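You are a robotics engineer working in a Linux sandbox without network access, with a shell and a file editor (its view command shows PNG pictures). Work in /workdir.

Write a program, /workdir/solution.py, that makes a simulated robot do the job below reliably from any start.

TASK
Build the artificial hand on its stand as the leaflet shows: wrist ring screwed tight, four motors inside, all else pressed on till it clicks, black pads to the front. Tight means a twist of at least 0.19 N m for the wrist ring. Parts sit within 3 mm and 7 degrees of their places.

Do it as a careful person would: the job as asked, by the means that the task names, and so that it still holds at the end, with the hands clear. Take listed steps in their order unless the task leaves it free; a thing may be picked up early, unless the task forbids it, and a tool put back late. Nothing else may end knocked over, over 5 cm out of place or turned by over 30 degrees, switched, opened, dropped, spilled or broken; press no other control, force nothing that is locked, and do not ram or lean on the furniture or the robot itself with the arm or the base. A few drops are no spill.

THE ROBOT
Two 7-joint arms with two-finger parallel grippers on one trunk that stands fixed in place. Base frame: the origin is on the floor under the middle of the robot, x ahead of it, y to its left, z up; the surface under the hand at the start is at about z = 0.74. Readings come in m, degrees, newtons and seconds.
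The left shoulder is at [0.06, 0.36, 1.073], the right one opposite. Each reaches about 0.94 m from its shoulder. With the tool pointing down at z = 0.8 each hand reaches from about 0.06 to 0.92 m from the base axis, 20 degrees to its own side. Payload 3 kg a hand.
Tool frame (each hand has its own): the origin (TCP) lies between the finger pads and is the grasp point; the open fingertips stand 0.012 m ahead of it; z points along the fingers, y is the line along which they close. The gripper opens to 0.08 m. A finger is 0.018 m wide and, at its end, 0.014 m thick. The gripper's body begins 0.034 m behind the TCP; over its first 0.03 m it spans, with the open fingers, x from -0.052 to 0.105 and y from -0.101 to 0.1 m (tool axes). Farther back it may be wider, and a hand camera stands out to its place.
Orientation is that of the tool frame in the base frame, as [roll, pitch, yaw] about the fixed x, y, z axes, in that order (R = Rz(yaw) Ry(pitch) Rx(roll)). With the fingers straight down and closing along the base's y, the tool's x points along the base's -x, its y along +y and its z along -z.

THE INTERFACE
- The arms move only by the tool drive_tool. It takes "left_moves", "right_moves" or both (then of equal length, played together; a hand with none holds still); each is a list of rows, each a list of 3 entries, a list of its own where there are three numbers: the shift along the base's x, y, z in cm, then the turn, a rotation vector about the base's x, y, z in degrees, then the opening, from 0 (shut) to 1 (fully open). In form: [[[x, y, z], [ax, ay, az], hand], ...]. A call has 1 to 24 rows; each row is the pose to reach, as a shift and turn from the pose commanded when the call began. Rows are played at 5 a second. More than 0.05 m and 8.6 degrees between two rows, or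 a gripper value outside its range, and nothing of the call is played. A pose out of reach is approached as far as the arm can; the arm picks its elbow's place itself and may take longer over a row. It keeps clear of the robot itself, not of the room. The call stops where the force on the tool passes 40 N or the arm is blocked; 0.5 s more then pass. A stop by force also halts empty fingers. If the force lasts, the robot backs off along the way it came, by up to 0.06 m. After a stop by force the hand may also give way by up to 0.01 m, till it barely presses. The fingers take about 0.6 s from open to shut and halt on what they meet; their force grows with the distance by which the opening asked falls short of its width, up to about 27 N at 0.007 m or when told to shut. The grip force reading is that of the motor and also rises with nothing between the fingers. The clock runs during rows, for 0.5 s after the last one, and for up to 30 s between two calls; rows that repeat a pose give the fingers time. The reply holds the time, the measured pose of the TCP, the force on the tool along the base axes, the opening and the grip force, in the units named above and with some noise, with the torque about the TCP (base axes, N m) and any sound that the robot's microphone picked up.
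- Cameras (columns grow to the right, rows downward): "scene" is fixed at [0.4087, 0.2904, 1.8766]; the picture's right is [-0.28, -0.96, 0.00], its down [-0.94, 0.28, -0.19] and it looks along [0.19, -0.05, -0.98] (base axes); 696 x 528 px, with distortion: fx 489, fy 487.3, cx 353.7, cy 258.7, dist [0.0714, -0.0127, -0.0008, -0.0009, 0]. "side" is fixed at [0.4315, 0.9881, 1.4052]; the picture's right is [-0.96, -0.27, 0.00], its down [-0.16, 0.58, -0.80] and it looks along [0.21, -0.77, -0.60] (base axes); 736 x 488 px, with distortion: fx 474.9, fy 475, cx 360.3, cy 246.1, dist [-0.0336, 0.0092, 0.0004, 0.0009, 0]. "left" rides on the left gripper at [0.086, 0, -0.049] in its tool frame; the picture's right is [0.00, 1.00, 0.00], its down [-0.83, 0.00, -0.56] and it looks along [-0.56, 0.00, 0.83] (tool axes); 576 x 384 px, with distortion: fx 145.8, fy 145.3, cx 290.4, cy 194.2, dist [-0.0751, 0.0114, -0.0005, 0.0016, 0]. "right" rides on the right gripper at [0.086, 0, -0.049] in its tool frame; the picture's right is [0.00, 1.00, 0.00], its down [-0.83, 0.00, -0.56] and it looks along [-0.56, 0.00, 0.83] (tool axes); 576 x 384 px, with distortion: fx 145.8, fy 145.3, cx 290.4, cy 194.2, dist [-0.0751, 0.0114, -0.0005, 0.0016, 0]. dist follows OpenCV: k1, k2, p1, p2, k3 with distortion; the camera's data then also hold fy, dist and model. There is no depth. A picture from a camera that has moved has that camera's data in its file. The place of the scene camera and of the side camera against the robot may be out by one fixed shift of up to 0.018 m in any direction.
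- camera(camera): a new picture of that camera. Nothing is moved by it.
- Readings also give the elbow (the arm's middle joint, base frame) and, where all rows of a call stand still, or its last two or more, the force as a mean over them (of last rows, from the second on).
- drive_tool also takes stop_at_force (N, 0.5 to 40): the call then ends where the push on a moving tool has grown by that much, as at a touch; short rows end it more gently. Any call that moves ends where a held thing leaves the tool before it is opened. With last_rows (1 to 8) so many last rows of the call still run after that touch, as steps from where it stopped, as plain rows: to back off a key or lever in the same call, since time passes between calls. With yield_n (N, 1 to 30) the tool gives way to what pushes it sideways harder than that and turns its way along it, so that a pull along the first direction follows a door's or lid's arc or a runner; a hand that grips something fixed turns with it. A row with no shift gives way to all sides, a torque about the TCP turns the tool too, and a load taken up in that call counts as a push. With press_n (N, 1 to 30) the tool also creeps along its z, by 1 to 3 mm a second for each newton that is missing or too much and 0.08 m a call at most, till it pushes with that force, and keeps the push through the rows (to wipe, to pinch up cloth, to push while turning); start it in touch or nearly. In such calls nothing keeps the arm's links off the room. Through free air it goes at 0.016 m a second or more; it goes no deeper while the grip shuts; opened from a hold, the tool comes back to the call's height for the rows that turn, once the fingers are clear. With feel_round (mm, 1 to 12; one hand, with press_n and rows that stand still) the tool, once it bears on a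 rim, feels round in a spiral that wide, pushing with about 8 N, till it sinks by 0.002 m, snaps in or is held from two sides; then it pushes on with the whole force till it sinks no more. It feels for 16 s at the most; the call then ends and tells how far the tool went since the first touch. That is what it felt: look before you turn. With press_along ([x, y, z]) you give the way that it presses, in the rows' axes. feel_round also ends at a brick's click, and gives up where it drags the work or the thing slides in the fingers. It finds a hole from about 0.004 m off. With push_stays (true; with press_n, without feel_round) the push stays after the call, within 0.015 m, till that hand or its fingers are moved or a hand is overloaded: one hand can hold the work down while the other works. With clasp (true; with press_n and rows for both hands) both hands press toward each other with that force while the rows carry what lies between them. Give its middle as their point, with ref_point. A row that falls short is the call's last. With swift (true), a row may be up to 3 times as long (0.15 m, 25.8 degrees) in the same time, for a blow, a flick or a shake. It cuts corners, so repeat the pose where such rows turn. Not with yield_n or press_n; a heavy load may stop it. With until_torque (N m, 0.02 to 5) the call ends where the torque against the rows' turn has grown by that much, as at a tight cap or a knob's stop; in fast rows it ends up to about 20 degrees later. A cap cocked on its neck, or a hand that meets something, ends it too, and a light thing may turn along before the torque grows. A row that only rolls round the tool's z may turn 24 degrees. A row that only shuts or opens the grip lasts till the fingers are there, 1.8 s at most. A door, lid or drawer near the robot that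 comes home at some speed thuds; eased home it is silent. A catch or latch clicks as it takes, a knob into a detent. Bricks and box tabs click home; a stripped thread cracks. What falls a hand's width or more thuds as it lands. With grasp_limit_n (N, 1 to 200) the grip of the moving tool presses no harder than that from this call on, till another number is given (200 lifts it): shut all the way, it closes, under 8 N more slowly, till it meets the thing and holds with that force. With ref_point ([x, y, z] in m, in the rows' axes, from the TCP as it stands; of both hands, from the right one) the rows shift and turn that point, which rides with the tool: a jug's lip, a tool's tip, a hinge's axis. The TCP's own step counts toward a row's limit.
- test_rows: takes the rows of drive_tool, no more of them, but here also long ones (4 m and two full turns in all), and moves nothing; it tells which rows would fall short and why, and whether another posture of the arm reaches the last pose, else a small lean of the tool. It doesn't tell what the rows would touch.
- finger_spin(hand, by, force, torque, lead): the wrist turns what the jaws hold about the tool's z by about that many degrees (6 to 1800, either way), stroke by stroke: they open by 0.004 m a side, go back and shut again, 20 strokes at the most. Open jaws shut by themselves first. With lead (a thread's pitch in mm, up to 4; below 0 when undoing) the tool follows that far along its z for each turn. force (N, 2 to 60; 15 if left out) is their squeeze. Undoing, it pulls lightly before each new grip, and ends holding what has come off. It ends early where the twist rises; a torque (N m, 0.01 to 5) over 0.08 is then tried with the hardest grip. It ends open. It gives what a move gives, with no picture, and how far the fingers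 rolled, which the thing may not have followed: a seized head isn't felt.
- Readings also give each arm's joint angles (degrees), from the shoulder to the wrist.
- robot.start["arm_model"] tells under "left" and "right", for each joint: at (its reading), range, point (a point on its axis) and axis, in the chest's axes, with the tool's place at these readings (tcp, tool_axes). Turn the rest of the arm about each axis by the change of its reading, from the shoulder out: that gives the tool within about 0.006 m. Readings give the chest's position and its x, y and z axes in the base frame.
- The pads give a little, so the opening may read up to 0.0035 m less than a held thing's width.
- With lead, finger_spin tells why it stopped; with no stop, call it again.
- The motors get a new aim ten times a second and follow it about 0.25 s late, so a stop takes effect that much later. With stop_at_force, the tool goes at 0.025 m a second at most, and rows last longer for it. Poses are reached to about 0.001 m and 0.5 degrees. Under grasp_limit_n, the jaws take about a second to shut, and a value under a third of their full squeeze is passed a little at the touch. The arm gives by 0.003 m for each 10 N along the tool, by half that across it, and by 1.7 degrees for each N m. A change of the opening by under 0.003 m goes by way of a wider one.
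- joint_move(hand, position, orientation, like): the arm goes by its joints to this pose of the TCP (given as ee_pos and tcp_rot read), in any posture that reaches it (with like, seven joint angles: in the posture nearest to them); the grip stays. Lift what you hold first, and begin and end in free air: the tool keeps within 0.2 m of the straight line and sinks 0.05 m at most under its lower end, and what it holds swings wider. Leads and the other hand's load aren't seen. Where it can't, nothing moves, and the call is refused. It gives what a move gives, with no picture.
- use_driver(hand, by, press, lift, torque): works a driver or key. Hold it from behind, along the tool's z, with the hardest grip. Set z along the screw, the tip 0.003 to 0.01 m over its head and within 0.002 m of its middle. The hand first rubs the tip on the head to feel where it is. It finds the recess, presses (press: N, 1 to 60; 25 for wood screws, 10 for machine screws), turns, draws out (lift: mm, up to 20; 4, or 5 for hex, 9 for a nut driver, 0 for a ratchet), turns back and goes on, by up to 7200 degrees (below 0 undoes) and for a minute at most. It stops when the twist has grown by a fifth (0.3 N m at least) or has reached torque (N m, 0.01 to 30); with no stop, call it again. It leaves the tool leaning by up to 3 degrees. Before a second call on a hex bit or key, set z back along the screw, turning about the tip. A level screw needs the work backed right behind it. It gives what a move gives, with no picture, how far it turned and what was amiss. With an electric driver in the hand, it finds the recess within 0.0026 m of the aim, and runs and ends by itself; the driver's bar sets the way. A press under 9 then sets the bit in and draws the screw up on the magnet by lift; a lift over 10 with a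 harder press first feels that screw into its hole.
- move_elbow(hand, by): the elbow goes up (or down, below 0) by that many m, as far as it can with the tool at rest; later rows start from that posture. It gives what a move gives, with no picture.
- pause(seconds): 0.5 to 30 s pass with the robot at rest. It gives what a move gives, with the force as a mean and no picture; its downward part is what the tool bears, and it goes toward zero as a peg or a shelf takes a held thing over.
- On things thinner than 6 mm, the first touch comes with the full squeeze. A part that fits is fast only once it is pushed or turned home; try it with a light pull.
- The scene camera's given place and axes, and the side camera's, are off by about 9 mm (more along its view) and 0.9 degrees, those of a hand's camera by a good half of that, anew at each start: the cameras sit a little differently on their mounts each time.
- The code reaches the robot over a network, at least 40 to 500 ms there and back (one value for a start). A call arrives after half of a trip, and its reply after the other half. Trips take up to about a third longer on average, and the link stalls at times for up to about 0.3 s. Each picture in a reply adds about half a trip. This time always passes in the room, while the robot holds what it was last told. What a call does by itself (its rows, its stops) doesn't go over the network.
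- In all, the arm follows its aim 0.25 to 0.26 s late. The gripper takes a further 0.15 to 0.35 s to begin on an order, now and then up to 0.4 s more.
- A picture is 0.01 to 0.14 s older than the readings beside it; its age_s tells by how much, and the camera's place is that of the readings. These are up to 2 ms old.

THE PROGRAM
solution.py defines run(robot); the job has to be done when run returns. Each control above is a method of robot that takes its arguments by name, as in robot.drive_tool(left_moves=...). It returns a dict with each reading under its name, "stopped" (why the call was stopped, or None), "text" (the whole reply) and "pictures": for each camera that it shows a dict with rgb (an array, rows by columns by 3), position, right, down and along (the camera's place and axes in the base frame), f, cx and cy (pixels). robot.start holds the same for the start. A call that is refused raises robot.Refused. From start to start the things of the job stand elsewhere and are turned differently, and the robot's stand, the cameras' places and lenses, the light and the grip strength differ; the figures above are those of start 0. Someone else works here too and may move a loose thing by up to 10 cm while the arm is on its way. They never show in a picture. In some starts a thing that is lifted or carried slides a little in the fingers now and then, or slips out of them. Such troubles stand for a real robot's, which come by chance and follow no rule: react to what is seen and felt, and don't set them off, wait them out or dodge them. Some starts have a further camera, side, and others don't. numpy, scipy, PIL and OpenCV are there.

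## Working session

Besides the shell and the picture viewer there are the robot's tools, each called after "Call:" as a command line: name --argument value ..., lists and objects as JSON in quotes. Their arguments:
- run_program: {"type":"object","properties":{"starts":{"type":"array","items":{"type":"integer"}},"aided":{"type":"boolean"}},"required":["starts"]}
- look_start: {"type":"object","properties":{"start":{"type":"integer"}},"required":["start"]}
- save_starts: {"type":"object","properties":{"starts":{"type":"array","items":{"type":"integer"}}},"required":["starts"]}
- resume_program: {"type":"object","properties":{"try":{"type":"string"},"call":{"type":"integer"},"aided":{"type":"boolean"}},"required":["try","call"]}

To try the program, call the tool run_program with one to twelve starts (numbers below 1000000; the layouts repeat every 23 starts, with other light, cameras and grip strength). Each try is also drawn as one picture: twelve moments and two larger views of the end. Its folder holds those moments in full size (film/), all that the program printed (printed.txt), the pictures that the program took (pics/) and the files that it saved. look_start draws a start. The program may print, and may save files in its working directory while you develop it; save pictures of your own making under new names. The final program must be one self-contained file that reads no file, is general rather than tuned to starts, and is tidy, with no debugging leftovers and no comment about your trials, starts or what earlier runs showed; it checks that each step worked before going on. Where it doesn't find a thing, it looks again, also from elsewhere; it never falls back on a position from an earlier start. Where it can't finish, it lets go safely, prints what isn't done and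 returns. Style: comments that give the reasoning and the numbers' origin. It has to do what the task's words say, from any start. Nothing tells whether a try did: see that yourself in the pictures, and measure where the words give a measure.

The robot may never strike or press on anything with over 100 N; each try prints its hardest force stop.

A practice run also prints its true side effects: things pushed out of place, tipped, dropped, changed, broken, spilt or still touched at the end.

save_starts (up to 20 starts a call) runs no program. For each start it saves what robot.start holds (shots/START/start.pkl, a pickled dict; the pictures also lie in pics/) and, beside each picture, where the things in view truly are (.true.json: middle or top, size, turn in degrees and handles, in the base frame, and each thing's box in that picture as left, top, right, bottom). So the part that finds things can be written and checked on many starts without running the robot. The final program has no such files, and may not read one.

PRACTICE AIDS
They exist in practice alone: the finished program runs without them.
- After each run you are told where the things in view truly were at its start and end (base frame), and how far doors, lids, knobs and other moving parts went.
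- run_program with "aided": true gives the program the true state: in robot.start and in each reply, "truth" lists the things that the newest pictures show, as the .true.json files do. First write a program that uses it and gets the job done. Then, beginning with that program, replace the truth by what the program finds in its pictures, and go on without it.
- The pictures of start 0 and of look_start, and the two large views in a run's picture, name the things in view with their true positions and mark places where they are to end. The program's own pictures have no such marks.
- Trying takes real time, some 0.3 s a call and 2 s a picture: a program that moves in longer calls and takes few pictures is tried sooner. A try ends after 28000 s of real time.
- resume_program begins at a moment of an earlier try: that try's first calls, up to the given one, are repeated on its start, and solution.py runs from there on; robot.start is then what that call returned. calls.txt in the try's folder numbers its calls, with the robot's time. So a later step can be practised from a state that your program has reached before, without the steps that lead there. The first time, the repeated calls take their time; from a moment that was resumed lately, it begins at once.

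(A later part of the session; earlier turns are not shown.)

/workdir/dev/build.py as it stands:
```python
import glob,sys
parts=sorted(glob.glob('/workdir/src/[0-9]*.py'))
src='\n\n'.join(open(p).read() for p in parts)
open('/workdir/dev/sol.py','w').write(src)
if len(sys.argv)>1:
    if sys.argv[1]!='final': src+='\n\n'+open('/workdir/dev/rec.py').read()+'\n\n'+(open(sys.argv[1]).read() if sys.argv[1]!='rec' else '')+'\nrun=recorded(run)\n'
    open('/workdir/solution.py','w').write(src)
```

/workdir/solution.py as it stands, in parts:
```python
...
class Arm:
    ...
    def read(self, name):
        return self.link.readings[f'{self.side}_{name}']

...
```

```bash
cd /workdir/src; cat 45_kinds.py 55_scene.py
```

```text
# ------------------------------------------------------------------------------------------
# The kinds of parts
# ------------------------------------------------------------------------------------------

def resting_poses(shape):
    """The ways in which a shape can rest on a level plane with its middle over the origin, upright first."""
    centre = shape.skin(3 * MM)[0].mean(0)
    faces = ConvexHull(shape.corners).equations
    heights = -(faces[:, :3] @ centre + faces[:, 3])
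    downs = [np.array([0, 0, -1.])]
    for face, height in sorted(zip(faces, heights), key=lambda pair: pair[1]):
        # Steady is a face on which a tilt of 9 degrees to any side leaves the centre higher.
        tilts = rotation(np.radians(9) * unit(np.cross(face[:3], np.array(list(itertools.product((-1.1, 0, 1), repeat=3))))))
        steady = ((shape.corners - centre) @ (tilts @ face[:3]).T).max(0).min() > height - 1e-5
        if steady and max(face[:3] @ down for down in downs) < np.cos(np.radians(25)):
            downs.append(face[:3])
    poses = []
    for down in downs:
        axis = np.cross(down, [0, 0, -1]) + [1e-9, 0, 0]
        pose = frame(rotation(unit(axis) * np.arccos(np.clip(-down[2], -1, 1)))) @ shift(*-shape.middle)
        poses.append(raised(pose, -carry(pose, shape.corners)[:, 2].min()))
    return np.array(poses)


class Grips:
    """The ways to hold a part: tool poses in its frame, the widths between the pads, and what each costs.

    A hold gives a point between two opposite faces, how the closing line lies, the width in mm, and
    an extra cost if it is one for want of better.
    The hand may come from any side round the closing line, and take the point more or less deep.
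    """

    def __init__(self, shape, holds):
        pad = np.array([(x, 0, z) for x in range(-8, 9, 2) for z in np.arange(-8.5, 12, 2)]) * MM
        approaches = np.array([about('y', angle) @ about('z', flip) @ DOWN @ offset(0, 0, -depth)
                               for angle in (-5, 5, *range(0, 360, 10)) for flip in (0, 180) for depth in range(0, 16, 3)])
        skin, rows = np.vstack([shape.skin(shape.radius / 9)[0], shape.corners]), []
        centre_of_mass = shape.pieces[0].mean(0)
        for centre, closing, width, *extra in holds:
            hand = Shape(finger_pieces((width + 2) * MM) + [('robot', block(-90, -31, 22, 101, x=10))])
            for pose in offset(*centre) @ closing @ approaches:
                sides = [shape.depth_inside(carry(pose, pad + [0, side * (width / 2 - 1.5) * MM, 0])) > 0 for side in (-1, 1)]
                contact = (sides[0] & sides[1]).mean()
                points = carry(inverse(pose), skin)
                if contact > 0.08 and hand.depth_inside(points).max() < 0:
                    passed = points[(np.abs(points[:, 0]) < 11 * MM) & (points[:, 2] < 13 * MM), 1]
                    # Off the part's axis its weight, or the pressing, would turn it between the pads.
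                    lever = np.linalg.norm((pose[:3, 3] - centre_of_mass)[:2])
                    rows.append((pose, width * MM, max(width * MM, 2 * np.abs(passed).max()),
                                 0.4 / contact + (lever / (15 * MM)) ** 2 + sum(extra)))
        self.poses, self.widths, self.spans, self.costs = map(np.array, zip(*rows))


class Kind:
    """`twins` are the turns that leave a part looking, and fitting, the same."""

    def __init__(self, name, shape, holds=(), count=1, twins=np.eye(4)[None], rests=None):
        self.name, self.shape, self.holds, self.count, self.twins = name, shape, holds, count, twins
        self.rests = resting_poses(shape) if rests is None else rests
        self.spacing = np.clip(shape.radius / 7, 2.5 * MM, 7 * MM)
        self.skin = shape.skin(self.spacing)
        self.colour = shape.materials[1 if shape.materials[0] == 'mirror' else 0]
        self.latches = name not in ('wrist ring', 'motor')

    def grips(self):
        return Grips(self.shape, self.holds)


def round_rests(shape):
    """A round part stands, lies or stands on its head."""
    poses = about('x', np.array([0, 90, 180])) @ shift(*-shape.middle)
    return np.array([raised(pose, -carry(pose, shape.corners)[:, 2].min()) for pose in poses])


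ANY_TURN = about('z', np.arange(0, 360, 15))
FRONT, SIDES, ENDS = np.eye(4), about('z', 90), about('x', 90)  # closing along the part's y, x or z
KINDS = {kind.name: kind for kind in (
    Kind('stand', STAND, rests=np.eye(4)[None]),
    Kind('palm', PALM, [((0, 8.55, 45), FRONT, 53.5)] + [((x, -1.4, 60), FRONT, 33.6) for x in (-25, 0, 25)]
         + [((x, -1.4, 52), FRONT, 33.6) for x in (-31, 31)]
         + [((0, y, 44), SIDES, 39.4) for y in (26, 29)] + [((0, 0, 37.4), ENDS, 74.8)]),
    Kind('knuckle bar', BAR, [((x, -1.35, 9.5), FRONT, 32.5) for x in (-21, 0, 21)]
         + [((0, y, 33), SIDES, 69.6, 8) for y in (-3, 3)]),  # by its outer pegs, should it lie on its back
    Kind('wrist ring', RING, [((0, 0, 9.5), SIDES, 44)], twins=ANY_TURN, rests=round_rests(RING)),
    Kind('battery', BATTERY, [((0, y, z), SIDES, 32) for y, z in ((0, 22), (0, 38), (-3, 38), (3, 38))]
         + [((0, 0, 32), FRONT, 12.8)],
         twins=about('z', np.array([0, 180]))),
    Kind('thumb link', THUMB_LINK, [((5, -0.55, 20), FRONT, 21.7), ((9, -0.55, 27), FRONT, 21.7),
                                    ((12, 0, 39), FRONT, 8.8), ((5.5, 0, 21.5), about('y', 27.6) @ SIDES, 18.2)]),
    Kind('thumb tip', THUMB_TIP, [((0, -2, 21), about('x', 5), 22.4), ((0, -0.5, 19), SIDES, 20.2)]),
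    Kind('motor', MOTOR, [((0, 0, z), SIDES, 12) for z in (10, 30)], 4, ANY_TURN, round_rests(MOTOR)),
    Kind('finger link', LINK, [((0, -0.8, 27), FRONT, 19.6), ((0, 0, 27), SIDES, 18)], 4),
    Kind('fingertip', TIP, [((0, -2.4, 25), about('x', 9), 19), ((0, -1.5, 24), SIDES, 17.7)], 4))}


UNKNOWN = Kind('unknown', Shape([('any', rod(0, 20, 50))]), rests=np.eye(4)[None])  # what the fingers may have met
OPEN_HAND = Kind('hand', Shape(finger_pieces(WIDEST) + HAND_PIECES[:1]), rests=np.eye(4)[None])  # as its camera sees it


class Thing:
    """A part, or the stand. `views` are the pictures that show it where it is now."""

    def __init__(self, kind, pose, views=()):
        self.kind, self.shape, self.pose, self.views = kind, kind.shape, pose, list(views)
        self.built = False
        self.doubtful = False
        self.cleared = False  # it is known to be out of the building's way

    @property
    def middle(self):
        return carry(self.pose, self.shape.middle[None])[0]

    @property
    def loose(self):
        return bool(self.kind.holds) and not self.built

    @property
    def upright(self):
        return self.pose[2, 2] > np.cos(np.radians(10))

    @property
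    def foot(self):
        return carry(self.pose, self.shape.corners)[:, 2].min()

    @property
    def top(self):
        return carry(self.pose, self.shape.corners)[:, 2].max()

    def hides(self, eye, points):
        back = inverse(self.pose)
        origin = carry(back, eye[None])[0]
        return self.shape.cast(origin, carry(back, points) - origin)[1] < 0.99


class Step:
    """A part's place in the palm's frame, and how far it goes in or on, both in mm."""

    def __init__(self, name, place, depth):
        self.kind, self.place, self.depth = KINDS[name], offset(*place), depth * MM


PALM_ON_STAND = offset(0, 0, 56)  # on the post, 36 mm high, and the tight ring


def leaflet_steps(row):
    """The leaflet's order. It leaves the order within four like parts free; `row` gives that."""
    return ([Step('wrist ring', (0, 0, -20), 38), Step('palm', (0, 0, 0), 18)]
            + [Step('motor', (ROW[k], 0, 53), 22) for k in row]
            + [Step('knuckle bar', (0, 0, 75), 12), Step('battery', (0, 26, 37.5), 18),
               Step('thumb link', (58.4, -3.1, 32.5), 10), Step('thumb tip', (70.4, -3.1, 66), 10)]
            + [Step('finger link', (ROW[k], 0, 75 + KNUCKLES[k]), 10) for k in row]
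            + [Step('fingertip', (ROW[k], 0, 115 + KNUCKLES[k]), 10) for k in row])
def find_leaflet(points, bare):
    """The leaflet is the one tall thing: a leaning plane full of features, over a strip that hides the table."""
    points = points[(points[:, 2] > TABLE + 0.03) & (look_up(room_around(~bare), points) < 0.12)]
    best, random = [], np.random.default_rng(0)
    for _ in range(600 * (len(points) >= 3)):
        a, b, c = random.choice(points, 3, replace=False)
        normal = unit(np.cross(b - a, c - a))
        on_plane = points[np.abs((points - a) @ normal) < 4 * MM]
        if 0.25 < abs(normal[2]) < 0.75 and len(on_plane) > len(best):
            best = on_plane
    if len(best) < 20:
        raise Trouble('the leaflet was not found')
    middle = np.median(best, 0)
    normal = np.linalg.svd(best - best.mean(0))[2][2]
    normal *= np.sign(normal[2])
    lean = normal[2] / np.hypot(*normal[:2])  # how far it goes back for each metre of height
    pose = shift(*best.mean(0)[:2], TABLE) @ about('z', np.degrees(np.arctan2(-normal[1], -normal[0])))
    pose = pose @ shift(-lean * (best[:, 2].mean() - TABLE), 0, 0)
    along = carry(inverse(pose), middle[None])[0, 1] + np.arange(0, 0.45, CELL)[:, None] * [-1, 1]
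    ends = [line[np.argmax(look_up(bare, carry(pose, np.c_[0 * line + 0.012, line, 0 * line])) | (line == line[-1]))]
            for line in along.T]
    height = 300  # mm; its top is out of the hand cameras' sight, and the scene camera shows it lower
    corners = [(x, y / MM + np.sign(y) * 4, z) for y in ends for x, z in ((-3, 0), (lean * height - 3, height), (250, 0))]
    return Thing(Kind('leaflet', Shape([('any', corners)]), rests=np.eye(4)[None]), pose)


@functools.lru_cache(maxsize=100)
def relief(shape, pose_bytes, side):
    """The window of the map that a thing fills, in cells of 1 mm, and the heights of its top (side 1) or underside (-1)."""
    pose = np.frombuffer(pose_bytes).reshape(4, 4)
    corners = (carry(pose, shape.corners)[:, :2] - ORIGIN) / MM
    first, last = np.clip([corners.min(0), corners.max(0) + 1], [[0], [1]], [EXTENT / MM - 1, EXTENT / MM]).astype(int)
    x, y = np.meshgrid(*(start + (np.arange(a, b) + 0.5) * MM for start, a, b in zip(ORIGIN, first, last)), indexing='ij')
    far = 100 * side  # rays from this far are as good as parallel
    eye, ground = (carry(inverse(pose), points) for points in (
        np.array([[x.mean(), y.mean(), TABLE + far]]), np.stack([x, y, 0 * x + TABLE], -1).reshape(-1, 3)))
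    heights = TABLE + far * (1 - shape.cast(eye[0], ground - eye)[1])
    return (slice(first[0], last[0]), slice(first[1], last[1])), heights.reshape(x.shape)


def height_map(floor, things, side=1):
    heights = cv2.resize(floor, None, fx=CELL / MM, fy=CELL / MM, interpolation=cv2.INTER_NEAREST)
    for thing in things:
        window, face = relief(thing.shape, thing.pose.tobytes(), side)
        heights[window] = side * np.maximum(side * heights[window], side * face)
    return heights


class Scene:
    """What is known of the table: its maps, and the things on it."""

    def __init__(self):
        self.things = []
        self.suspected = []  # where a part that slipped out may have landed, and where the hand has met something
        self.floor = FLAT
        self.beyond = self.top = None  # maps of what lies beyond the table's top, and of that top

    def of_kind(self, name):
        return [thing for thing in self.things if thing.kind.name == name]

    @property
    def loose(self):
        return [thing for thing in self.things if thing.loose]

    def others(self, thing):
        return [other for other in self.things if other is not thing]

    def missing(self):
        lacking = {kind: kind.count - len(self.of_kind(name)) for name, kind in KINDS.items()}
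        return {kind: count for kind, count in lacking.items() if count}

    def evidence(self, views, left_out=None):
        items = [Evidence(view) for view in views]
        for item in items:
            item.set_background(self.beyond)
            for thing in self.others(left_out):
                item.account_for(thing)
        return items

    def take_stock(self, cameras, views):
        """Calibrates the cameras, maps the table and finds the things, all from one round of pictures."""
        points = calibrate_on_features(cameras, views)
        for camera in cameras:
            learn_table_colour(camera, [view for view in views if view.camera is camera])
        bare = chart_bare_table([Evidence(view) for view in views])[0]
        # Where a disc wider than the stand fits without showing the table, there is floor or furniture.
        self.beyond = room_around(room_around(~bare) <= 0.066) < 0.07
        self.things = [find_leaflet(points, bare)]
        self.search(views)
        self.calibrate(cameras)
        # Telling a part's front from its back takes the finer calibration, so the parts are found anew.
        self.things = [thing for thing in self.things if not thing.kind.holds]
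        self.chart_floor(self.search(views))

    def calibrate(self, cameras):
        things = [thing for thing in self.things if thing.views]
        calibrate_on_things(cameras, things)
        for thing in things:
            settle(thing, self.others(thing))

    def chart_floor(self, evidence):
        """Maps the low clutter. Racks are 12 mm high, and their pegs 21 mm."""
        bare, shown = chart_bare_table(evidence)
        apart = room_around(height_map(FLAT, self.things)[::2, ::2] < TABLE + MM) > 4 * MM
        shown &= apart
        bare = bare[tuple(ndimage.distance_transform_edt(~shown, return_distances=False, return_indices=True))]
        bare = room_around(room_around(~bare) <= 6 * MM) > 6 * MM  # thinner marks are shadows
        labels = ndimage.label(bare)[0]
        table = cv2.convexHull(np.argwhere(labels == np.bincount(labels[labels > 0]).argmax())[:, ::-1].astype(np.int32))
        self.top = cv2.fillConvexPoly(np.zeros(bare.shape, np.uint8), table, 1).astype(bool)
        labels = ndimage.label(~bare & (room_around(self.top) > 8 * MM))[0]
        # A patch at the foot of a part is its shadow, unless it is half as large as a rack (80 square cm).
        shadows = (np.bincount(labels.ravel()) * CELL ** 2 < 40e-4) & np.isin(np.arange(labels.max() + 1), labels[~apart])
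        clutter = (labels > 0) & ~shadows[labels]
        self.floor = (FLAT + 12 * MM * clutter + 9 * MM * (room_around(clutter) > 15 * MM)).astype(np.float32)

    def search(self, views):
        """Looks in fresh pictures for whatever is missing; large things first, as they could hold small ones."""
        evidence = self.evidence(views)
        guesses = [Guess(thing.kind, thing.pose, near, self.things) for thing in self.suspected
                   if thing.kind in self.missing() and (near := nearest(evidence, thing.middle, 7))]
        best = max(guesses, key=Guess.merit, default=None)
        if best and best.merit() > SURE:
            self.things.append(Thing(best.kind, best.pose, best.views))
            return self.search(views)
        for _, kinds in itertools.groupby(KINDS.values(), lambda kind: kind.colour):
            wanted = {kind: self.missing().get(kind, 0) for kind in kinds}
            if any(wanted.values()):
                found = find_things(evidence, wanted, self.things, ~self.beyond)
                kept = [thing for thing in self.things if not any(displaces(other, thing) for other in found)]
                displaced, self.things = len(kept) < len(self.things), kept + found
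                if displaced:
                    return self.search(views)
        return evidence

    def face_stand(self, stand):
        """The stand is round but for its peg and its label, so its front is where the label's outline fits."""
        poses = stand.pose @ about('z', np.arange(0, 360, 4))
        stand.pose = max((fit_outline(Shape([LABEL]), pose, stand.views, self.things, (0,) * 6, (2,)) for pose in poses),
                         key=lambda result: result[1])[0]
        stand.doubtful = False
        settle(stand, self.others(stand))

    def drop_moved(self, views):
        """Forgets the loose parts in whose place a picture shows the bare table, and returns them."""
        evidence, moved = self.evidence(views), []
        for thing in self.loose:
            results = [item.gain(thing.kind, thing.pose[None], afresh=True)[:, 0] for item in evidence]
            if any(gain / (area + 40) < -0.35 for gain, area in results):
                self.things.remove(thing)
                moved.append(thing)
        return moved
```

```bash
cd /workdir/dev; python build.py rec; python -c "import ast;ast.parse(open('/workdir/solution.py').read())"; cp -r ../src ../src_v5; cat rec.py; cat dropper.py
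```

```text
import pickle, time as _time, traceback as _tb
_T=open('trace.txt','w'); _S={'n':0,'r':None,'truth':[]}
def tr(*a):
    print('%4d %6.1f'%(_S['n'],(_S['r'] or {}).get('time',0)),*a,file=_T,flush=True)
def _slim(r):
    r=dict(r)
    if r.get('pictures'): r['pictures']={k:{**p,'rgb':cv2.imencode('.png',p['rgb'])[1]} for k,p in r['pictures'].items()}
    return r
class Recorder:
    def __init__(s,robot):
        s.r=robot; s.start=robot.start; s.Refused=robot.Refused; s.f=open('log.pkl','wb')
        pickle.dump(('start',{},robot.start),s.f)
    def __getattr__(s,name):
        def call(**k):
            r=getattr(s.r,name)(**k); _S['n']+=1; pickle.dump((name,k,_slim(r)),s.f); s.f.flush()
            if 'left_ee_pos' in r: _S['r']=r
            if r.get('truth'): _S['truth']=r['truth']
            opts={a:b for a,b in k.items() if 'moves' not in a and a!='press_along'}
            opts={a:b for a,b in opts.items() if a not in('like','position','orientation')}
            if name!='camera' and (opts or r.get('stopped') or r.get('heard') or any('reach' in x for x in r)):
                h=k.get('hand') or ('left' if 'left_moves' in k else 'right')
                tr('      .',name[:5],opts,'pos',(np.array(r[h+'_ee_pos'])*1e3).round(1),'F',r[h+'_ft_force'],r.get(h+'_mean force',''),'w %.1f'%(r[h+'_width']*1e3),str(r.get('stopped'))[-60:],r.get('heard',''),[(x,r[x]) for x in r if 'reach' in x or 'went' in x or 'rolled' in x])
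            return r
        return call
_TN={'finger motor':'motor','hand palm':'palm','thumb end':'thumb tip'}
def _true(kind,pose):
    c=[t for t in _S['truth'] if _TN.get(t['name'],t['name'])==kind.name]
    if not c: return ''
    m=carry(pose,kind.shape.middle[None])[0]; t=min(c,key=lambda t:np.linalg.norm(m-t['centre']))
    return 'est-true %s yaw %.1f tilt %.1f/%s'%(((m-t['centre'])*1e3).round(1),wrap(np.degrees(np.arctan2(pose[1,0],pose[0,0]))-t['yaw']),np.degrees(np.arccos(pose[2,2].clip(-1,1))),t['tilt'])
def _vec(M): return np.round(np.r_[M[:3,3]*1e3,np.degrees(rotation_vector(M[:3,:3]))],1)
def _desc(m):
    f=lambda T:'%.0f/%.0f'%(lean_and_heading(T)[1],np.degrees(np.linalg.norm(lean_and_heading(T)[0])))
    if isinstance(m,Shove): return f"SHOVE {m.arm.side[0]} {m.thing.kind.name} {m.thing.middle.round(3)} z{np.degrees(np.arccos(m.thing.pose[2,2].clip(-1,1))):.0f} tool {f(m.start)} {m.start[:3,3].round(3)} -> {m.end[:3,3].round(3)} o{m.opening*1e3:.0f} out {(m.out*1e3).round()} c{m.cost:.1f}"
    return f"{m.arm.side[0]} {m.thing.kind.name} {m.thing.middle.round(3)} z{np.degrees(np.arccos(m.thing.pose[2,2].clip(-1,1))):.0f} pick {f(m.pick)} o{(m.pick_opening-m.width)*1e3:.0f} put {f(m.put)} o{(m.put_opening-m.width)*1e3:.0f} tcp{(inverse(m.held)[:3,3]*1e3).round()} w{m.width*1e3:.0f} c{m.cost:.1f}{' SKEW'+str(m.skew) if any(m.skew) else ''} -> {m.goal[:3,3].round(3)}"
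def _wrap(cls,name,after=None,before=None):
    f=getattr(cls,name)
    def g(s,*a,**k):
        b=before(s,*a) if before else None
        try: r=f(s,*a,**k)
        except Trouble as t: tr('   !!',name,t); raise
        if after:
            try: after(s,r,b,*a)
            except Exception: tr(_tb.format_exc())
        return r
    setattr(cls,name,g)
def _state(s,tag):
    sc=s.scene; pickle.dump(dict(tag=tag,n=_S['n'],err=[c.error for c in s.cameras.values()],col=[c.table_colour for c in s.cameras.values()],things=[(t.kind.name,t.pose,t.built) for t in sc.things[1:]],leaf=(sc.things[0].shape.pieces[0]/MM,sc.things[0].pose),**({'maps':(sc.beyond,sc.top,sc.floor)} if tag=='stock' else {})),_ST); _ST.flush()
_ST=open('states.pkl','wb')
np.set_printoptions(suppress=True,linewidth=250)
_wrap(Job,'next_move',lambda s,r,b,*a:(tr('MOVE' if r[1] else 'STAGE',_desc(r[0])),_state(s,'move')))
_wrap(Worker,'take_stock',lambda s,r,b:(tr('stock',_vec(r.pose),'missing',[k.name for k in s.scene.missing()]),_state(s,'stock')))
_wrap(Builder,'confirm',lambda s,r,b,t,v:tr('   confirm moved',_vec(inverse(b)@t.pose),_true(t.kind,t.pose)),lambda s,t,v:t.pose)
_wrap(Builder,'pick',lambda s,r,b,m:tr('   picked w %.1f'%(m.arm.width*1e3)))
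_wrap(Builder,'regard_held',lambda s,r,b:tr('   held moved',_vec(inverse(b)@s.move.held),_true(s.move.thing.kind,s.move.arm.pose@s.move.held),'| plan',_true(s.move.thing.kind,s.move.arm.pose@b)),lambda s:s.move.held)
_wrap(Builder,'lower_onto',lambda s,r,b,st:tr('   touch - home',((s.move.arm.pose-r)[:3,3]*1e3).round(1),'home',(r[:3,3]*1e3).round(1)))
_wrap(Builder,'let_go',lambda s,r,b,*a:tr('   let go',_true(b.thing.kind,b.goal)),lambda s,*a:s.move)
_wrap(Scene,'drop_moved',lambda s,r,b,*a:r and tr('   moved:',[(t.kind.name,t.middle.round(3)) for t in r]))
_wrap(Scene,'search',lambda s,r,b,*a:tr('   search found',[(t.kind.name,t.middle.round(3).tolist(),'?'*int(t.doubtful)) for t in s.things if t not in b][:4],'missing',[k.name for k in s.missing()]),lambda s,*a:list(s.things))
for _n in('press_on','screw_on','set_down','put_aside','shove'): _wrap(Builder,_n)
_wrap(Builder,'ring_gap',lambda s,r,b:tr('   ring gap %.1f'%(r*1e3)))
_wrap(Worker,'park',lambda s,r,b,a:tr('   parked',a.side,b,np.degrees(a.joints).round()),lambda s,a:np.degrees(a.joints).round())
_wrap(Worker,'travel')
import resource
def recorded(f):
    def g(robot):
        t=_time.time(); c=_time.process_time()
        try: f(Recorder(robot))
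        except Exception: print(_tb.format_exc())
        print('real s',round(_time.time()-t),'cpu',round(_time.process_time()-c),'robot s',_S['r']['time'],'calls',_S['n'],'MB',resource.getrusage(resource.RUSAGE_SELF).ru_maxrss//1024)
    return g
# dev only: lets go of parts in mid-carry, to exercise the recovery
_D={'rng':None,'row':None,'seen':{}}
_P={'palm':0.85,'knuckle bar':0.6,'wrist ring':0.4,'battery':0.5,'thumb link':0.5,'thumb tip':0.5,'motor':0.25,'finger link':0.25,'fingertip':0.25}
_follow=Worker.follow
def _dropping(s,arm,goal,opening,settle=0,drop=0):
    if _D['rng'] is None: _D['rng']=np.random.default_rng(int(s.link.robot.start['pictures']['left']['rgb'].sum()))
    m=s.move; rng=_D['rng']
    if m and id(m.thing) not in _D['seen'] and (m.thing.kind.name,s.done) not in _D['seen']:
        _D['seen'][m.thing.kind.name,s.done]=1
        if rng.random()<_P[m.thing.kind.name]:
            poses=np.concatenate(s.planner.airspace().route(arm,goal,opening,carry(m.held,m.thing.shape.wire(5*MM))))
            i=int(rng.integers(0,len(poses)+1)); poses=np.concatenate([poses]+[poses[-1:]]*6)[:i+6]
            if len(poses)>22: arm.play(poses[:-22]); poses=poses[-22:]; i=16
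            rows=arm.rows(poses)
            for r in rows[max(i-1,0):i+3]: r[2]=min((m.width+0.014)/WIDEST,1)
            s.link.call('drive_tool',**{arm.side+'_moves':rows}); arm.stay()
            tr('DROP',m.thing.kind.name,'at',poses[i][:3,3].round(3),[(t['centre'],t['yaw'],t['tilt']) for t in sorted(_S['truth'],key=lambda t:np.linalg.norm(t['centre']-poses[i][:3,3])) if _TN.get(t['name'],t['name'])==m.thing.kind.name and t['centre'][2]<0.8][:1])
            return s.check()
    _follow(s,arm,goal,opening,settle,drop)
Worker.follow=_dropping
```

Call:
run_program --starts '[43,44,45,25,42,47]' --aided true

```text
start 43: the program ran to its end; ended at 936 s after 425 calls; force stops 0; side effects: none; picture: runs/032_start43/film.png
truly, at the start (base frame, m): finger motor middle [0.802, 0.593, 0.759], turned -98.0 degrees; finger motor middle [0.795, 0.548, 0.759], turned -98.0 degrees; finger motor middle [0.788, 0.502, 0.759], turned -98.0 degrees; finger motor middle [0.782, 0.457, 0.759], turned -98.0 degrees; wrist ring middle [0.757, 0.244, 0.75], turned 98.0 degrees; hand palm middle [0.55, 0.113, 0.777], turned -90.0 degrees; knuckle bar middle [0.773, 0.34, 0.758], turned 126.0 degrees; finger link middle [0.864, 0.258, 0.765], turned -45.0 degrees; fingertip middle [0.771, 0.13, 0.774], turned 115.0 degrees; finger link middle [0.706, 0.576, 0.765], turned 10.0 degrees; fingertip middle [0.802, 0.016, 0.762], turned 129.0 degrees; finger link middle [0.55, 0.259, 0.765], turned -74.0 degrees; fingertip middle [0.695, -0.126, 0.762], turned -104.0 degrees; finger link middle [0.868, 0.158, 0.765], turned 1.0 degrees; fingertip middle [0.668, 0.038, 0.762], turned 85.0 degrees; thumb link middle [0.655, 0.161, 0.762], turned 113.0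 degrees
truly, at the end (base frame, m): finger motor middle [0.76, 0.192, 0.866], turned -143.0 degrees; finger motor middle [0.76, 0.149, 0.866], turned -152.0 degrees; finger motor middle [0.76, 0.128, 0.866], turned -121.0 degrees; finger motor middle [0.76, 0.171, 0.866], turned -132.0 degrees; wrist ring middle [0.76, 0.16, 0.786], turned 119.0 degrees; hand palm middle [0.768, 0.148, 0.834], turned -90.0 degrees; knuckle bar middle [0.759, 0.16, 0.89], turned -90.0 degrees; finger link middle [0.759, 0.149, 0.923], turned -90.0 degrees; fingertip middle [0.757, 0.128, 0.958], turned -90.0 degrees; finger link middle [0.759, 0.17, 0.92], turned -89.0 degrees; fingertip middle [0.757, 0.191, 0.954], turned -90.0 degrees; finger link middle [0.759, 0.128, 0.92], turned -90.0 degrees; fingertip middle [0.757, 0.149, 0.961], turned -90.0 degrees; finger link middle [0.759, 0.192, 0.916], turned -90.0 degrees; fingertip middle [0.757, 0.17, 0.958], turned -90.0 degrees; thumb link middle [0.756, 0.096, 0.851], turned -90.0 degrees
Every part is fitted.
real s 991 cpu 123 robot s 936.2 calls 425 MB 409

start 44: the program ran to its end; ended at 843 s after 422 calls; force stops 0; side effects: none; picture: runs/032_start44/film.png
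truly, at the start (base frame, m): finger motor middle [0.774, 0.587, 0.759], turned -75.0 degrees; finger motor middle [0.786, 0.542, 0.759], turned -75.0 degrees; finger motor middle [0.798, 0.498, 0.759], turned -75.0 degrees; finger motor middle [0.773, 0.319, 0.757], turned -90.0 degrees; wrist ring middle [0.669, 0.221, 0.75], turned -151.0 degrees; hand palm middle [0.552, 0.099, 0.777], turned 142.0 degrees; knuckle bar middle [0.684, 0.084, 0.758], turned -126.0 degrees; finger link middle [0.643, 0.63, 0.765], turned -90.0 degrees; fingertip middle [0.803, -0.095, 0.762], turned -155.0 degrees; finger link middle [0.567, 0.454, 0.765], turned 157.0 degrees; fingertip middle [0.807, -0.03, 0.762], turned -90.0 degrees; finger link middle [0.767, 0.384, 0.765], turned 25.0 degrees; fingertip middle [0.757, -0.11, 0.762], turned 170.0 degrees; finger link middle [0.815, 0.348, 0.765], turned -38.0 degrees; fingertip middle [0.548, -0.232, 0.751], turned 97.0 degrees; thumb link middle [0.74, 0.26, 0.762], turned 20.0 degrees
truly, at the end (base frame, m): finger motor middle [0.76, 0.192, 0.866], turned -113.0 degrees; finger motor middle [0.76, 0.149, 0.866], turned -114.0 degrees; finger motor middle [0.76, 0.129, 0.866], turned -98.0 degrees; finger motor middle [0.76, 0.171, 0.866], turned -119.0 degrees; wrist ring middle [0.76, 0.16, 0.786], turned 178.0 degrees; hand palm middle [0.768, 0.147, 0.834], turned -90.0 degrees; knuckle bar middle [0.759, 0.16, 0.89], turned -90.0 degrees; finger link middle [0.759, 0.128, 0.92], turned -90.0 degrees; fingertip middle [0.757, 0.15, 0.961], turned -90.0 degrees; finger link middle [0.759, 0.191, 0.916], turned -90.0 degrees; fingertip middle [0.757, 0.17, 0.958], turned -90.0 degrees; finger link middle [0.759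, 0.171, 0.92], turned -90.0 degrees; fingertip middle [0.757, 0.129, 0.958], turned -91.0 degrees; finger link middle [0.759, 0.15, 0.923], turned -90.0 degrees; fingertip middle [0.757, 0.191, 0.954], turned -90.0 degrees; thumb link middle [0.756, 0.096, 0.851], turned -90.0 degrees
thumb tip: the thumb tip is not where it was
Every part is fitted.
real s 943 cpu 120 robot s 843.2 calls 422 MB 752

start 45: the program ran to its end; ended at 873 s after 413 calls; force stops 0; side effects: none; picture: runs/032_start45/film.png
truly, at the start (base frame, m): finger motor middle [0.822, 0.544, 0.757], turned -61.0 degrees; finger motor middle [0.745, 0.487, 0.759], turned -87.0 degrees; finger motor middle [0.748, 0.442, 0.759], turned -87.0 degrees; finger motor middle [0.751, 0.396, 0.759], turned -87.0 degrees; wrist ring middle [0.819, 0.274, 0.75], turned 96.0 degrees; hand palm middle [0.549, 0.402, 0.777], turned -90.0 degrees; knuckle bar middle [0.752, -0.092, 0.758], turned 155.0 degrees; finger link middle [0.768, 0.641, 0.765], turned -172.0 degrees; fingertip middle [0.707, -0.118, 0.749], turned 15.0 degrees; finger link middle [0.686, 0.336, 0.765], turned 170.0 degrees; fingertip middle [0.888, -0.213, 0.762], turned 42.0 degrees; finger link middle [0.542, 0.15, 0.765], turned -48.0 degrees; fingertip middle [0.594, 0.166, 0.762], turned 152.0 degrees; finger link middle [0.81, 0.464, 0.765], turned -175.0 degrees; fingertip middle [0.715, -0.22, 0.762], turned -141.0 degrees; thumb link middle [0.697, 0.255, 0.762], turned 100.0 degrees
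truly, at the end (base frame, m): finger motor middle [0.76, 0.192, 0.866], turned -104.0 degrees; finger motor middle [0.759, 0.171, 0.866], turned -123.0 degrees; finger motor middle [0.76, 0.129, 0.866], turned -111.0 degrees; finger motor middle [0.76, 0.149, 0.866], turned -126.0 degrees; wrist ring middle [0.76, 0.16, 0.786], turned 51.0 degrees; hand palm middle [0.768, 0.148, 0.834], turned -90.0 degrees; knuckle bar middle [0.759, 0.16, 0.89], turned -90.0 degrees; finger link middle [0.759, 0.192, 0.916], turned -91.0 degrees; fingertip middle [0.757, 0.191, 0.954], turned -89.0 degrees; finger link middle [0.759, 0.17, 0.92], turned -89.0 degrees; fingertip middle [0.757, 0.171, 0.958], turned -90.0 degrees; finger link middle [0.759, 0.15, 0.923], turned -91.0 degrees; fingertip middle [0.757, 0.129, 0.958], turned -90.0 degrees; finger link middle [0.759, 0.128, 0.92], turned -90.0 degrees; fingertip middle [0.757, 0.149, 0.961], turned -90.0 degrees; thumb link middle [0.757, 0.096, 0.851], turned -90.0 degrees
Every part is fitted.
real s 912 cpu 119 robot s 872.8 calls 413 MB 393

start 25: the program ran to its end; ended at 890 s after 431 calls; force stops 0; side effects: none; picture: runs/032_start25/film.png
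truly, at the start (base frame, m): finger motor middle [0.713, 0.642, 0.757], turned 21.0 degrees; finger motor middle [0.739, 0.452, 0.759], turned -94.0 degrees; finger motor middle [0.736, 0.406, 0.759], turned -94.0 degrees; finger motor middle [0.733, 0.36, 0.759], turned -94.0 degrees; wrist ring middle [0.644, 0.26, 0.75], turned 116.0 degrees; hand palm middle [0.855, 0.29, 0.777], turned 74.0 degrees; knuckle bar middle [0.791, 0.023, 0.758], turned -116.0 degrees; finger link middle [0.582, 0.293, 0.765], turned 121.0 degrees; fingertip middle [0.745, -0.118, 0.762], turned -45.0 degrees; finger link middle [0.56, 0.394, 0.765], turned -106.0 degrees; fingertip middle [0.59, 0.192, 0.762], turned 145.0 degrees; finger link middle [0.572, 0.435, 0.765], turned -125.0 degrees; fingertip middle [0.545, -0.222, 0.762], turned -7.0 degrees; finger link middle [0.641, 0.373, 0.775], turned -37.0 degrees; fingertip middle [0.708, -0.186, 0.762], turned 137.0 degrees; thumb link middle [0.616, 0.62, 0.762], turned 157.0 degrees
truly, at the end (base frame, m): finger motor middle [0.76, 0.128, 0.866], turned -15.0 degrees; finger motor middle [0.76, 0.17, 0.866], turned -126.0 degrees; finger motor middle [0.76, 0.149, 0.866], turned -133.0 degrees; finger motor middle [0.76, 0.192, 0.866], turned -143.0 degrees; wrist ring middle [0.76, 0.16, 0.786], turned 127.0 degrees; hand palm middle [0.768, 0.148, 0.834], turned -89.0 degrees; knuckle bar middle [0.759, 0.16, 0.89], turned -89.0 degrees; finger link middle [0.759, 0.191, 0.916], turned -90.0 degrees; fingertip middle [0.757, 0.15, 0.961], turned -91.0 degrees; finger link middle [0.759, 0.149, 0.923], turned -90.0 degrees; fingertip middle [0.757, 0.128, 0.958], turned -90.0 degrees; finger link middle [0.759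, 0.171, 0.92], turned -90.0 degrees; fingertip middle [0.757, 0.17, 0.958], turned -90.0 degrees; finger link middle [0.759, 0.128, 0.92], turned -90.0 degrees; fingertip middle [0.757, 0.191, 0.954], turned -90.0 degrees; thumb link middle [0.757, 0.096, 0.851], turned -90.0 degrees
motor: the motor did not go home
thumb tip: the thumb tip did not go home
Every part is fitted.
real s 969 cpu 113 robot s 890.2 calls 431 MB 401

start 42: the program ran to its end; ended at 943 s after 450 calls; force stops 1, the hardest at 40 N; side effects: none; picture: runs/032_start42/film.png
truly, at the start (base frame, m): finger motor middle [0.762, 0.581, 0.759], turned -92.0 degrees; finger motor middle [0.761, 0.535, 0.759], turned -92.0 degrees; finger motor middle [0.76, 0.489, 0.759], turned -92.0 degrees; finger motor middle [0.801, 0.292, 0.757], turned 148.0 degrees; wrist ring middle [0.639, 0.271, 0.75], turned -16.0 degrees; hand palm middle [0.535, 0.376, 0.777], turned 93.0 degrees; knuckle bar middle [0.761, 0.042, 0.758], turned 168.0 degrees; finger link middle [0.877, 0.534, 0.765], turned -103.0 degrees; fingertip middle [0.575, 0.227, 0.762], turned -36.0 degrees; finger link middle [0.839, 0.668, 0.765], turned 69.0 degrees; fingertip middle [0.586, 0.087, 0.762], turned -163.0 degrees; finger link middle [0.6, 0.545, 0.775], turned 137.0 degrees; fingertip middle [0.787, -0.134, 0.762], turned -135.0 degrees; finger link middle [0.686, 0.536, 0.765], turned 92.0 degrees; fingertip middle [0.772, -0.057, 0.762], turned -62.0 degrees; thumb link middle [0.618, 0.016, 0.762], turned -124.0 degrees
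truly, at the end (base frame, m): finger motor middle [0.76, 0.128, 0.866], turned -120.0 degrees; finger motor middle [0.76, 0.171, 0.866], turned -143.0 degrees; finger motor middle [0.76, 0.149, 0.866], turned -157.0 degrees; finger motor middle [0.76, 0.192, 0.866], turned 144.0 degrees; wrist ring middle [0.76, 0.16, 0.786], turned 26.0 degrees; hand palm middle [0.768, 0.147, 0.834], turned -90.0 degrees; knuckle bar middle [0.759, 0.16, 0.89], turned -90.0 degrees; finger link middle [0.759, 0.191, 0.916], turned -90.0 degrees; fingertip middle [0.757, 0.15, 0.961], turned -90.0 degrees; finger link middle [0.759, 0.17, 0.92], turned -89.0 degrees; fingertip middle [0.757, 0.128, 0.958], turned -90.0 degrees; finger link middle [0.759, 0.128, 0.92], turned -90.0 degrees; fingertip middle [0.757, 0.191, 0.954], turned -90.0 degrees; finger link middle [0.759, 0.149, 0.923], turned -90.0 degrees; fingertip middle [0.757, 0.17, 0.958], turned -89.0 degrees; thumb link middle [0.756, 0.096, 0.851], turned -90.0 degrees
motor: the motor did not go home
Every part is fitted.
real s 1015 cpu 122 robot s 943.0 calls 450 MB 449

start 47: the program ran to its end; ended at 988 s after 424 calls; force stops 0; side effects: none; picture: runs/032_start47/film.png
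truly, at the start (base frame, m): finger motor middle [0.875, 0.624, 0.757], turned -79.0 degrees; finger motor middle [0.836, 0.425, 0.759], turned -96.0 degrees; finger motor middle [0.831, 0.379, 0.759], turned -96.0 degrees; finger motor middle [0.825, 0.333, 0.759], turned -96.0 degrees; wrist ring middle [0.642, 0.203, 0.75], turned -66.0 degrees; hand palm middle [0.831, 0.206, 0.777], turned -99.0 degrees; knuckle bar middle [0.757, -0.033, 0.758], turned -150.0 degrees; finger link middle [0.639, 0.315, 0.765], turned 50.0 degrees; fingertip middle [0.644, 0.12, 0.762], turned 4.0 degrees; finger link middle [0.599, 0.119, 0.765], turned 11.0 degrees; fingertip middle [0.787, -0.186, 0.762], turned -155.0 degrees; finger link middle [0.663, 0.333, 0.75], turned -86.0 degrees; fingertip middle [0.596, -0.029, 0.762], turned 70.0 degrees; finger link middle [0.809, 0.088, 0.777], turned -176.0 degrees; fingertip middle [0.854, -0.085, 0.762], turned 42.0 degrees; thumb link middle [0.65, 0.007, 0.762], turned 167.0 degrees
truly, at the end (base frame, m): finger motor middle [0.76, 0.142, 0.866], turned -165.0 degrees; finger motor middle [0.76, 0.121, 0.866], turned -136.0 degrees; finger motor middle [0.76, 0.078, 0.866], turned -115.0 degrees; finger motor middle [0.761, 0.099, 0.866], turned -126.0 degrees; wrist ring middle [0.76, 0.11, 0.786], turned 161.0 degrees; hand palm middle [0.768, 0.098, 0.834], turned -90.0 degrees; knuckle bar middle [0.759, 0.11, 0.89], turned -90.0 degrees; finger link middle [0.759, 0.121, 0.92], turned -90.0 degrees; fingertip middle [0.757, 0.099, 0.961], turned -90.0 degrees; finger link middle [0.759, 0.099, 0.923], turned -90.0 degrees; fingertip middle [0.757, 0.12, 0.958], turned -90.0 degrees; finger link middle [0.759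, 0.141, 0.916], turned -90.0 degrees; fingertip middle [0.757, 0.078, 0.958], turned -89.0 degrees; finger link middle [0.759, 0.078, 0.92], turned -90.0 degrees; fingertip middle [0.757, 0.141, 0.954], turned -90.0 degrees; thumb link middle [0.756, 0.046, 0.851], turned -90.0 degrees
Every part is fitted.
real s 1042 cpu 135 robot s 988.3 calls 424 MB 599
```

```bash
cd /workdir/dev; cat tr.sh; grep -n -B22 -A12 '!!' ../runs/032_start42/trace.txt | cut -c1-260 | head -120
```

```text
#!/bin/bash
sed -e 's/ose now lies on the row.s line, as far along as the tool got/TOUCH/; s/the left tool went since the first touch/went/; s/the right tool went since the first touch/went/; s/; the commanded pose is now the measured one//; s/stop_at_force/sf/; s/ None//g; s/ \[\]//g; s/      \. drive//; s/est-true/E/g; s/  */ /g' /workdir/runs/$1*/trace.txt | cut -c1-200
49- 132  380.0    picked w 10.8
50- 134  385.2    held moved [ 0.  0. -0.  0.  0. -0.] est-true [-0.3 -0.4  0.2] yaw -29.9 tilt 0.2/0 | plan est-true [-0.2 -0.4  0.2] yaw -29.9 tilt 0.2/0
51- 135  386.8       . drive {'stop_at_force': 3} pos [759.7 129.3 911.4] F [-0.1, 0.1, -0.4]  w 11.0 None  []
52- 136  389.2       . drive {'stop_at_force': 3} pos [759.7 129.3 886.3] F [-0.3, -0.1, 0.2]  w 11.0 ose now lies on the row's line, as far along as the tool got  []
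53- 136  389.2    touch - home [ 0.9 -0.6  0.7] home [758.8 129.9 885.6]
54- 137  390.6       . drive {'press_n': 4} pos [759.8 129.3 886.2] F [-1.0, -0.4, 4.6] [-1.5, 0.49, 3.8] w 11.0 None  []
55- 139  393.2    let go est-true [-0.4  0.6  0. ] yaw -29.8 tilt 0.0/0
56- 139  393.2 MOVE l motor [0.76  0.536 0.76 ] z0 pick -33/0 o12 put -75/0 o12 tcp[-0. -0. 36.] w12 c2.6 -> [0.759 0.15  0.849]
57- 141  398.2    confirm moved [ 0.1  0.1  0.  -0.   0.   0.1] est-true [-0.9  0.6  0.8] yaw 14.6 tilt 0.0/0
58- 143  401.2       . drive {'stop_at_force': 4} pos [760.7 534.8 780.5] F [0.0, 0.4, 0.5]  w 24.0 None  []
59- 146  403.8    held moved [-0.1  0.  -0.1 -0.  -0.   0. ] est-true [-1.1  0.8  0.2] yaw -30.3 tilt 0.1/1 | plan est-true [-1.1  0.7  0.3] yaw -30.3 tilt 0.1/1
60- 146  403.8    picked w 11.1
61- 148  408.6    held moved [-0.1  0.   0.  -0.   0.   0. ] est-true [-0.5  0.5  0.2] yaw -30.1 tilt 0.2/1 | plan est-true [-0.5  0.5  0.2] yaw -30.1 tilt 0.2/1
62- 149  410.4       . drive {'stop_at_force': 3} pos [757.2 150.2 912.7] F [-0.3, 0.9, -0.1]  w 11.1 None  []
63- 150  411.6       . drive {'stop_at_force': 3} pos [757.8 150.2 909.6] F [0.7, 0.0, -0.3]  w 11.1 ose now lies on the row's line, as far along as the tool got  []
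64- 150  411.6    touch - home [-1.8  1.5 22.8] home [759.6 148.7 886.8]
65- 151  426.3       . drive {'press_n': 5, 'feel_round': 4} pos [758.  153.1 898.7] F [0.5, -0.3, 1.0] [1.47, 0.22, 4.32] w 11.1 d from two sides; the commanded pose is now the measured one  [('the left tool went since the first touch', [0.0, 0.0031, -0.0108]
66- 154  429.7    held moved [ 0.1 -0.   2.8  0.  -0.  -0. ] est-true [-0.8  2.7  0.8] yaw -36.7 tilt 0.5/9 | plan est-true [-0.6  2.7 -2.1] yaw -36.7 tilt 0.5/9
67- 155  431.5       . drive {'stop_at_force': 3} pos [759.8 148.2 910.9] F [-0.1, 0.3, -0.6]  w 11.1 None  []
68- 156  432.8       . drive {'stop_at_force': 3} pos [760.3 148.8 907.4] F [-0.6, 0.7, 1.3]  w 11.1 ose now lies on the row's line, as far along as the tool got  []
69- 156  432.8    touch - home [ 0.6  0.1 23.5] home [759.7 148.7 883.9]
70- 157  440.0       . drive {'press_n': 5, 'feel_round': 4} pos [756.5 145.8 906.9] F [0.5, 0.5, 0.1] [-0.52, 0.71, 4.55] w 11.2 d from two sides; the commanded pose is now the measured one  [('the left tool went since the first touch', [-0.0034, -0.0036, -0.
71: 158  440.9    !! press_on the motor did not go home
72- 160  444.9    held moved [-0.1  0.   0.4 -0.   0.   0. ] est-true [-1.1  1.7  0.6] yaw -37.2 tilt 0.2/7 | plan est-true [-1.3  1.7  0.2] yaw -37.2 tilt 0.1/7
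73- 162  447.9       . drive {'stop_at_force': 2} pos [670.  248.2 776.1] F [-1.2, 0.4, -0.5]  w 11.1 ose now lies on the row's line, as far along as the tool got  []
74- 165  451.4    let go est-true [-2.  5.  0.] yaw -37.0 tilt 0.0/0
75- 165  451.4 MOVE l motor [0.67  0.25  0.757] z0 pick -60/0 o12 put -105/0 o12 tcp[-0. -0. 36.] w12 c2.7 -> [0.759 0.15  0.849]
76- 167  453.8    confirm moved [ 1.1  5.9 -0.   0.   0.   0.2] est-true [ 0.  -0.7 -0. ] yaw -36.8 tilt 0.0/0
77- 167  453.8    picked w 24.2
78- 167  453.8 MOVE l motor [0.759 0.489 0.759] z0 pick -41/0 o12 put -105/0 o12 tcp[-0. -0. 36.] w12 c2.7 -> [0.759 0.15  0.849]
79- 170  459.6    confirm moved [-0.   0.5  0.   0.  -0.   0.4] est-true [ 0.3 -0.5 -0.1] yaw 5.7 tilt 0.0/0
80- 172  462.6       . drive {'stop_at_force': 4} pos [758.8 489.7 774.9] F [-0.6, -0.3, -0.3]  w 24.2 None  []
81- 175  465.2    held moved [ 0.  0.  0. -0.  0.  0.] est-true [-0.3  0.5  0.3] yaw -39.1 tilt 0.4/1 | plan est-true [-0.3  0.5  0.3] yaw -39.1 tilt 0.4/1
82- 175  465.2    picked w 11.3
83- 177  469.8    held moved [ 0.   0.   0.1 -0.   0.  -0. ] est-true [-0.1  0.3 -0.4] yaw -38.9 tilt 0.2/1 | plan est-true [-0.1  0.3 -0.4] yaw -38.9 tilt 0.2/1
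```

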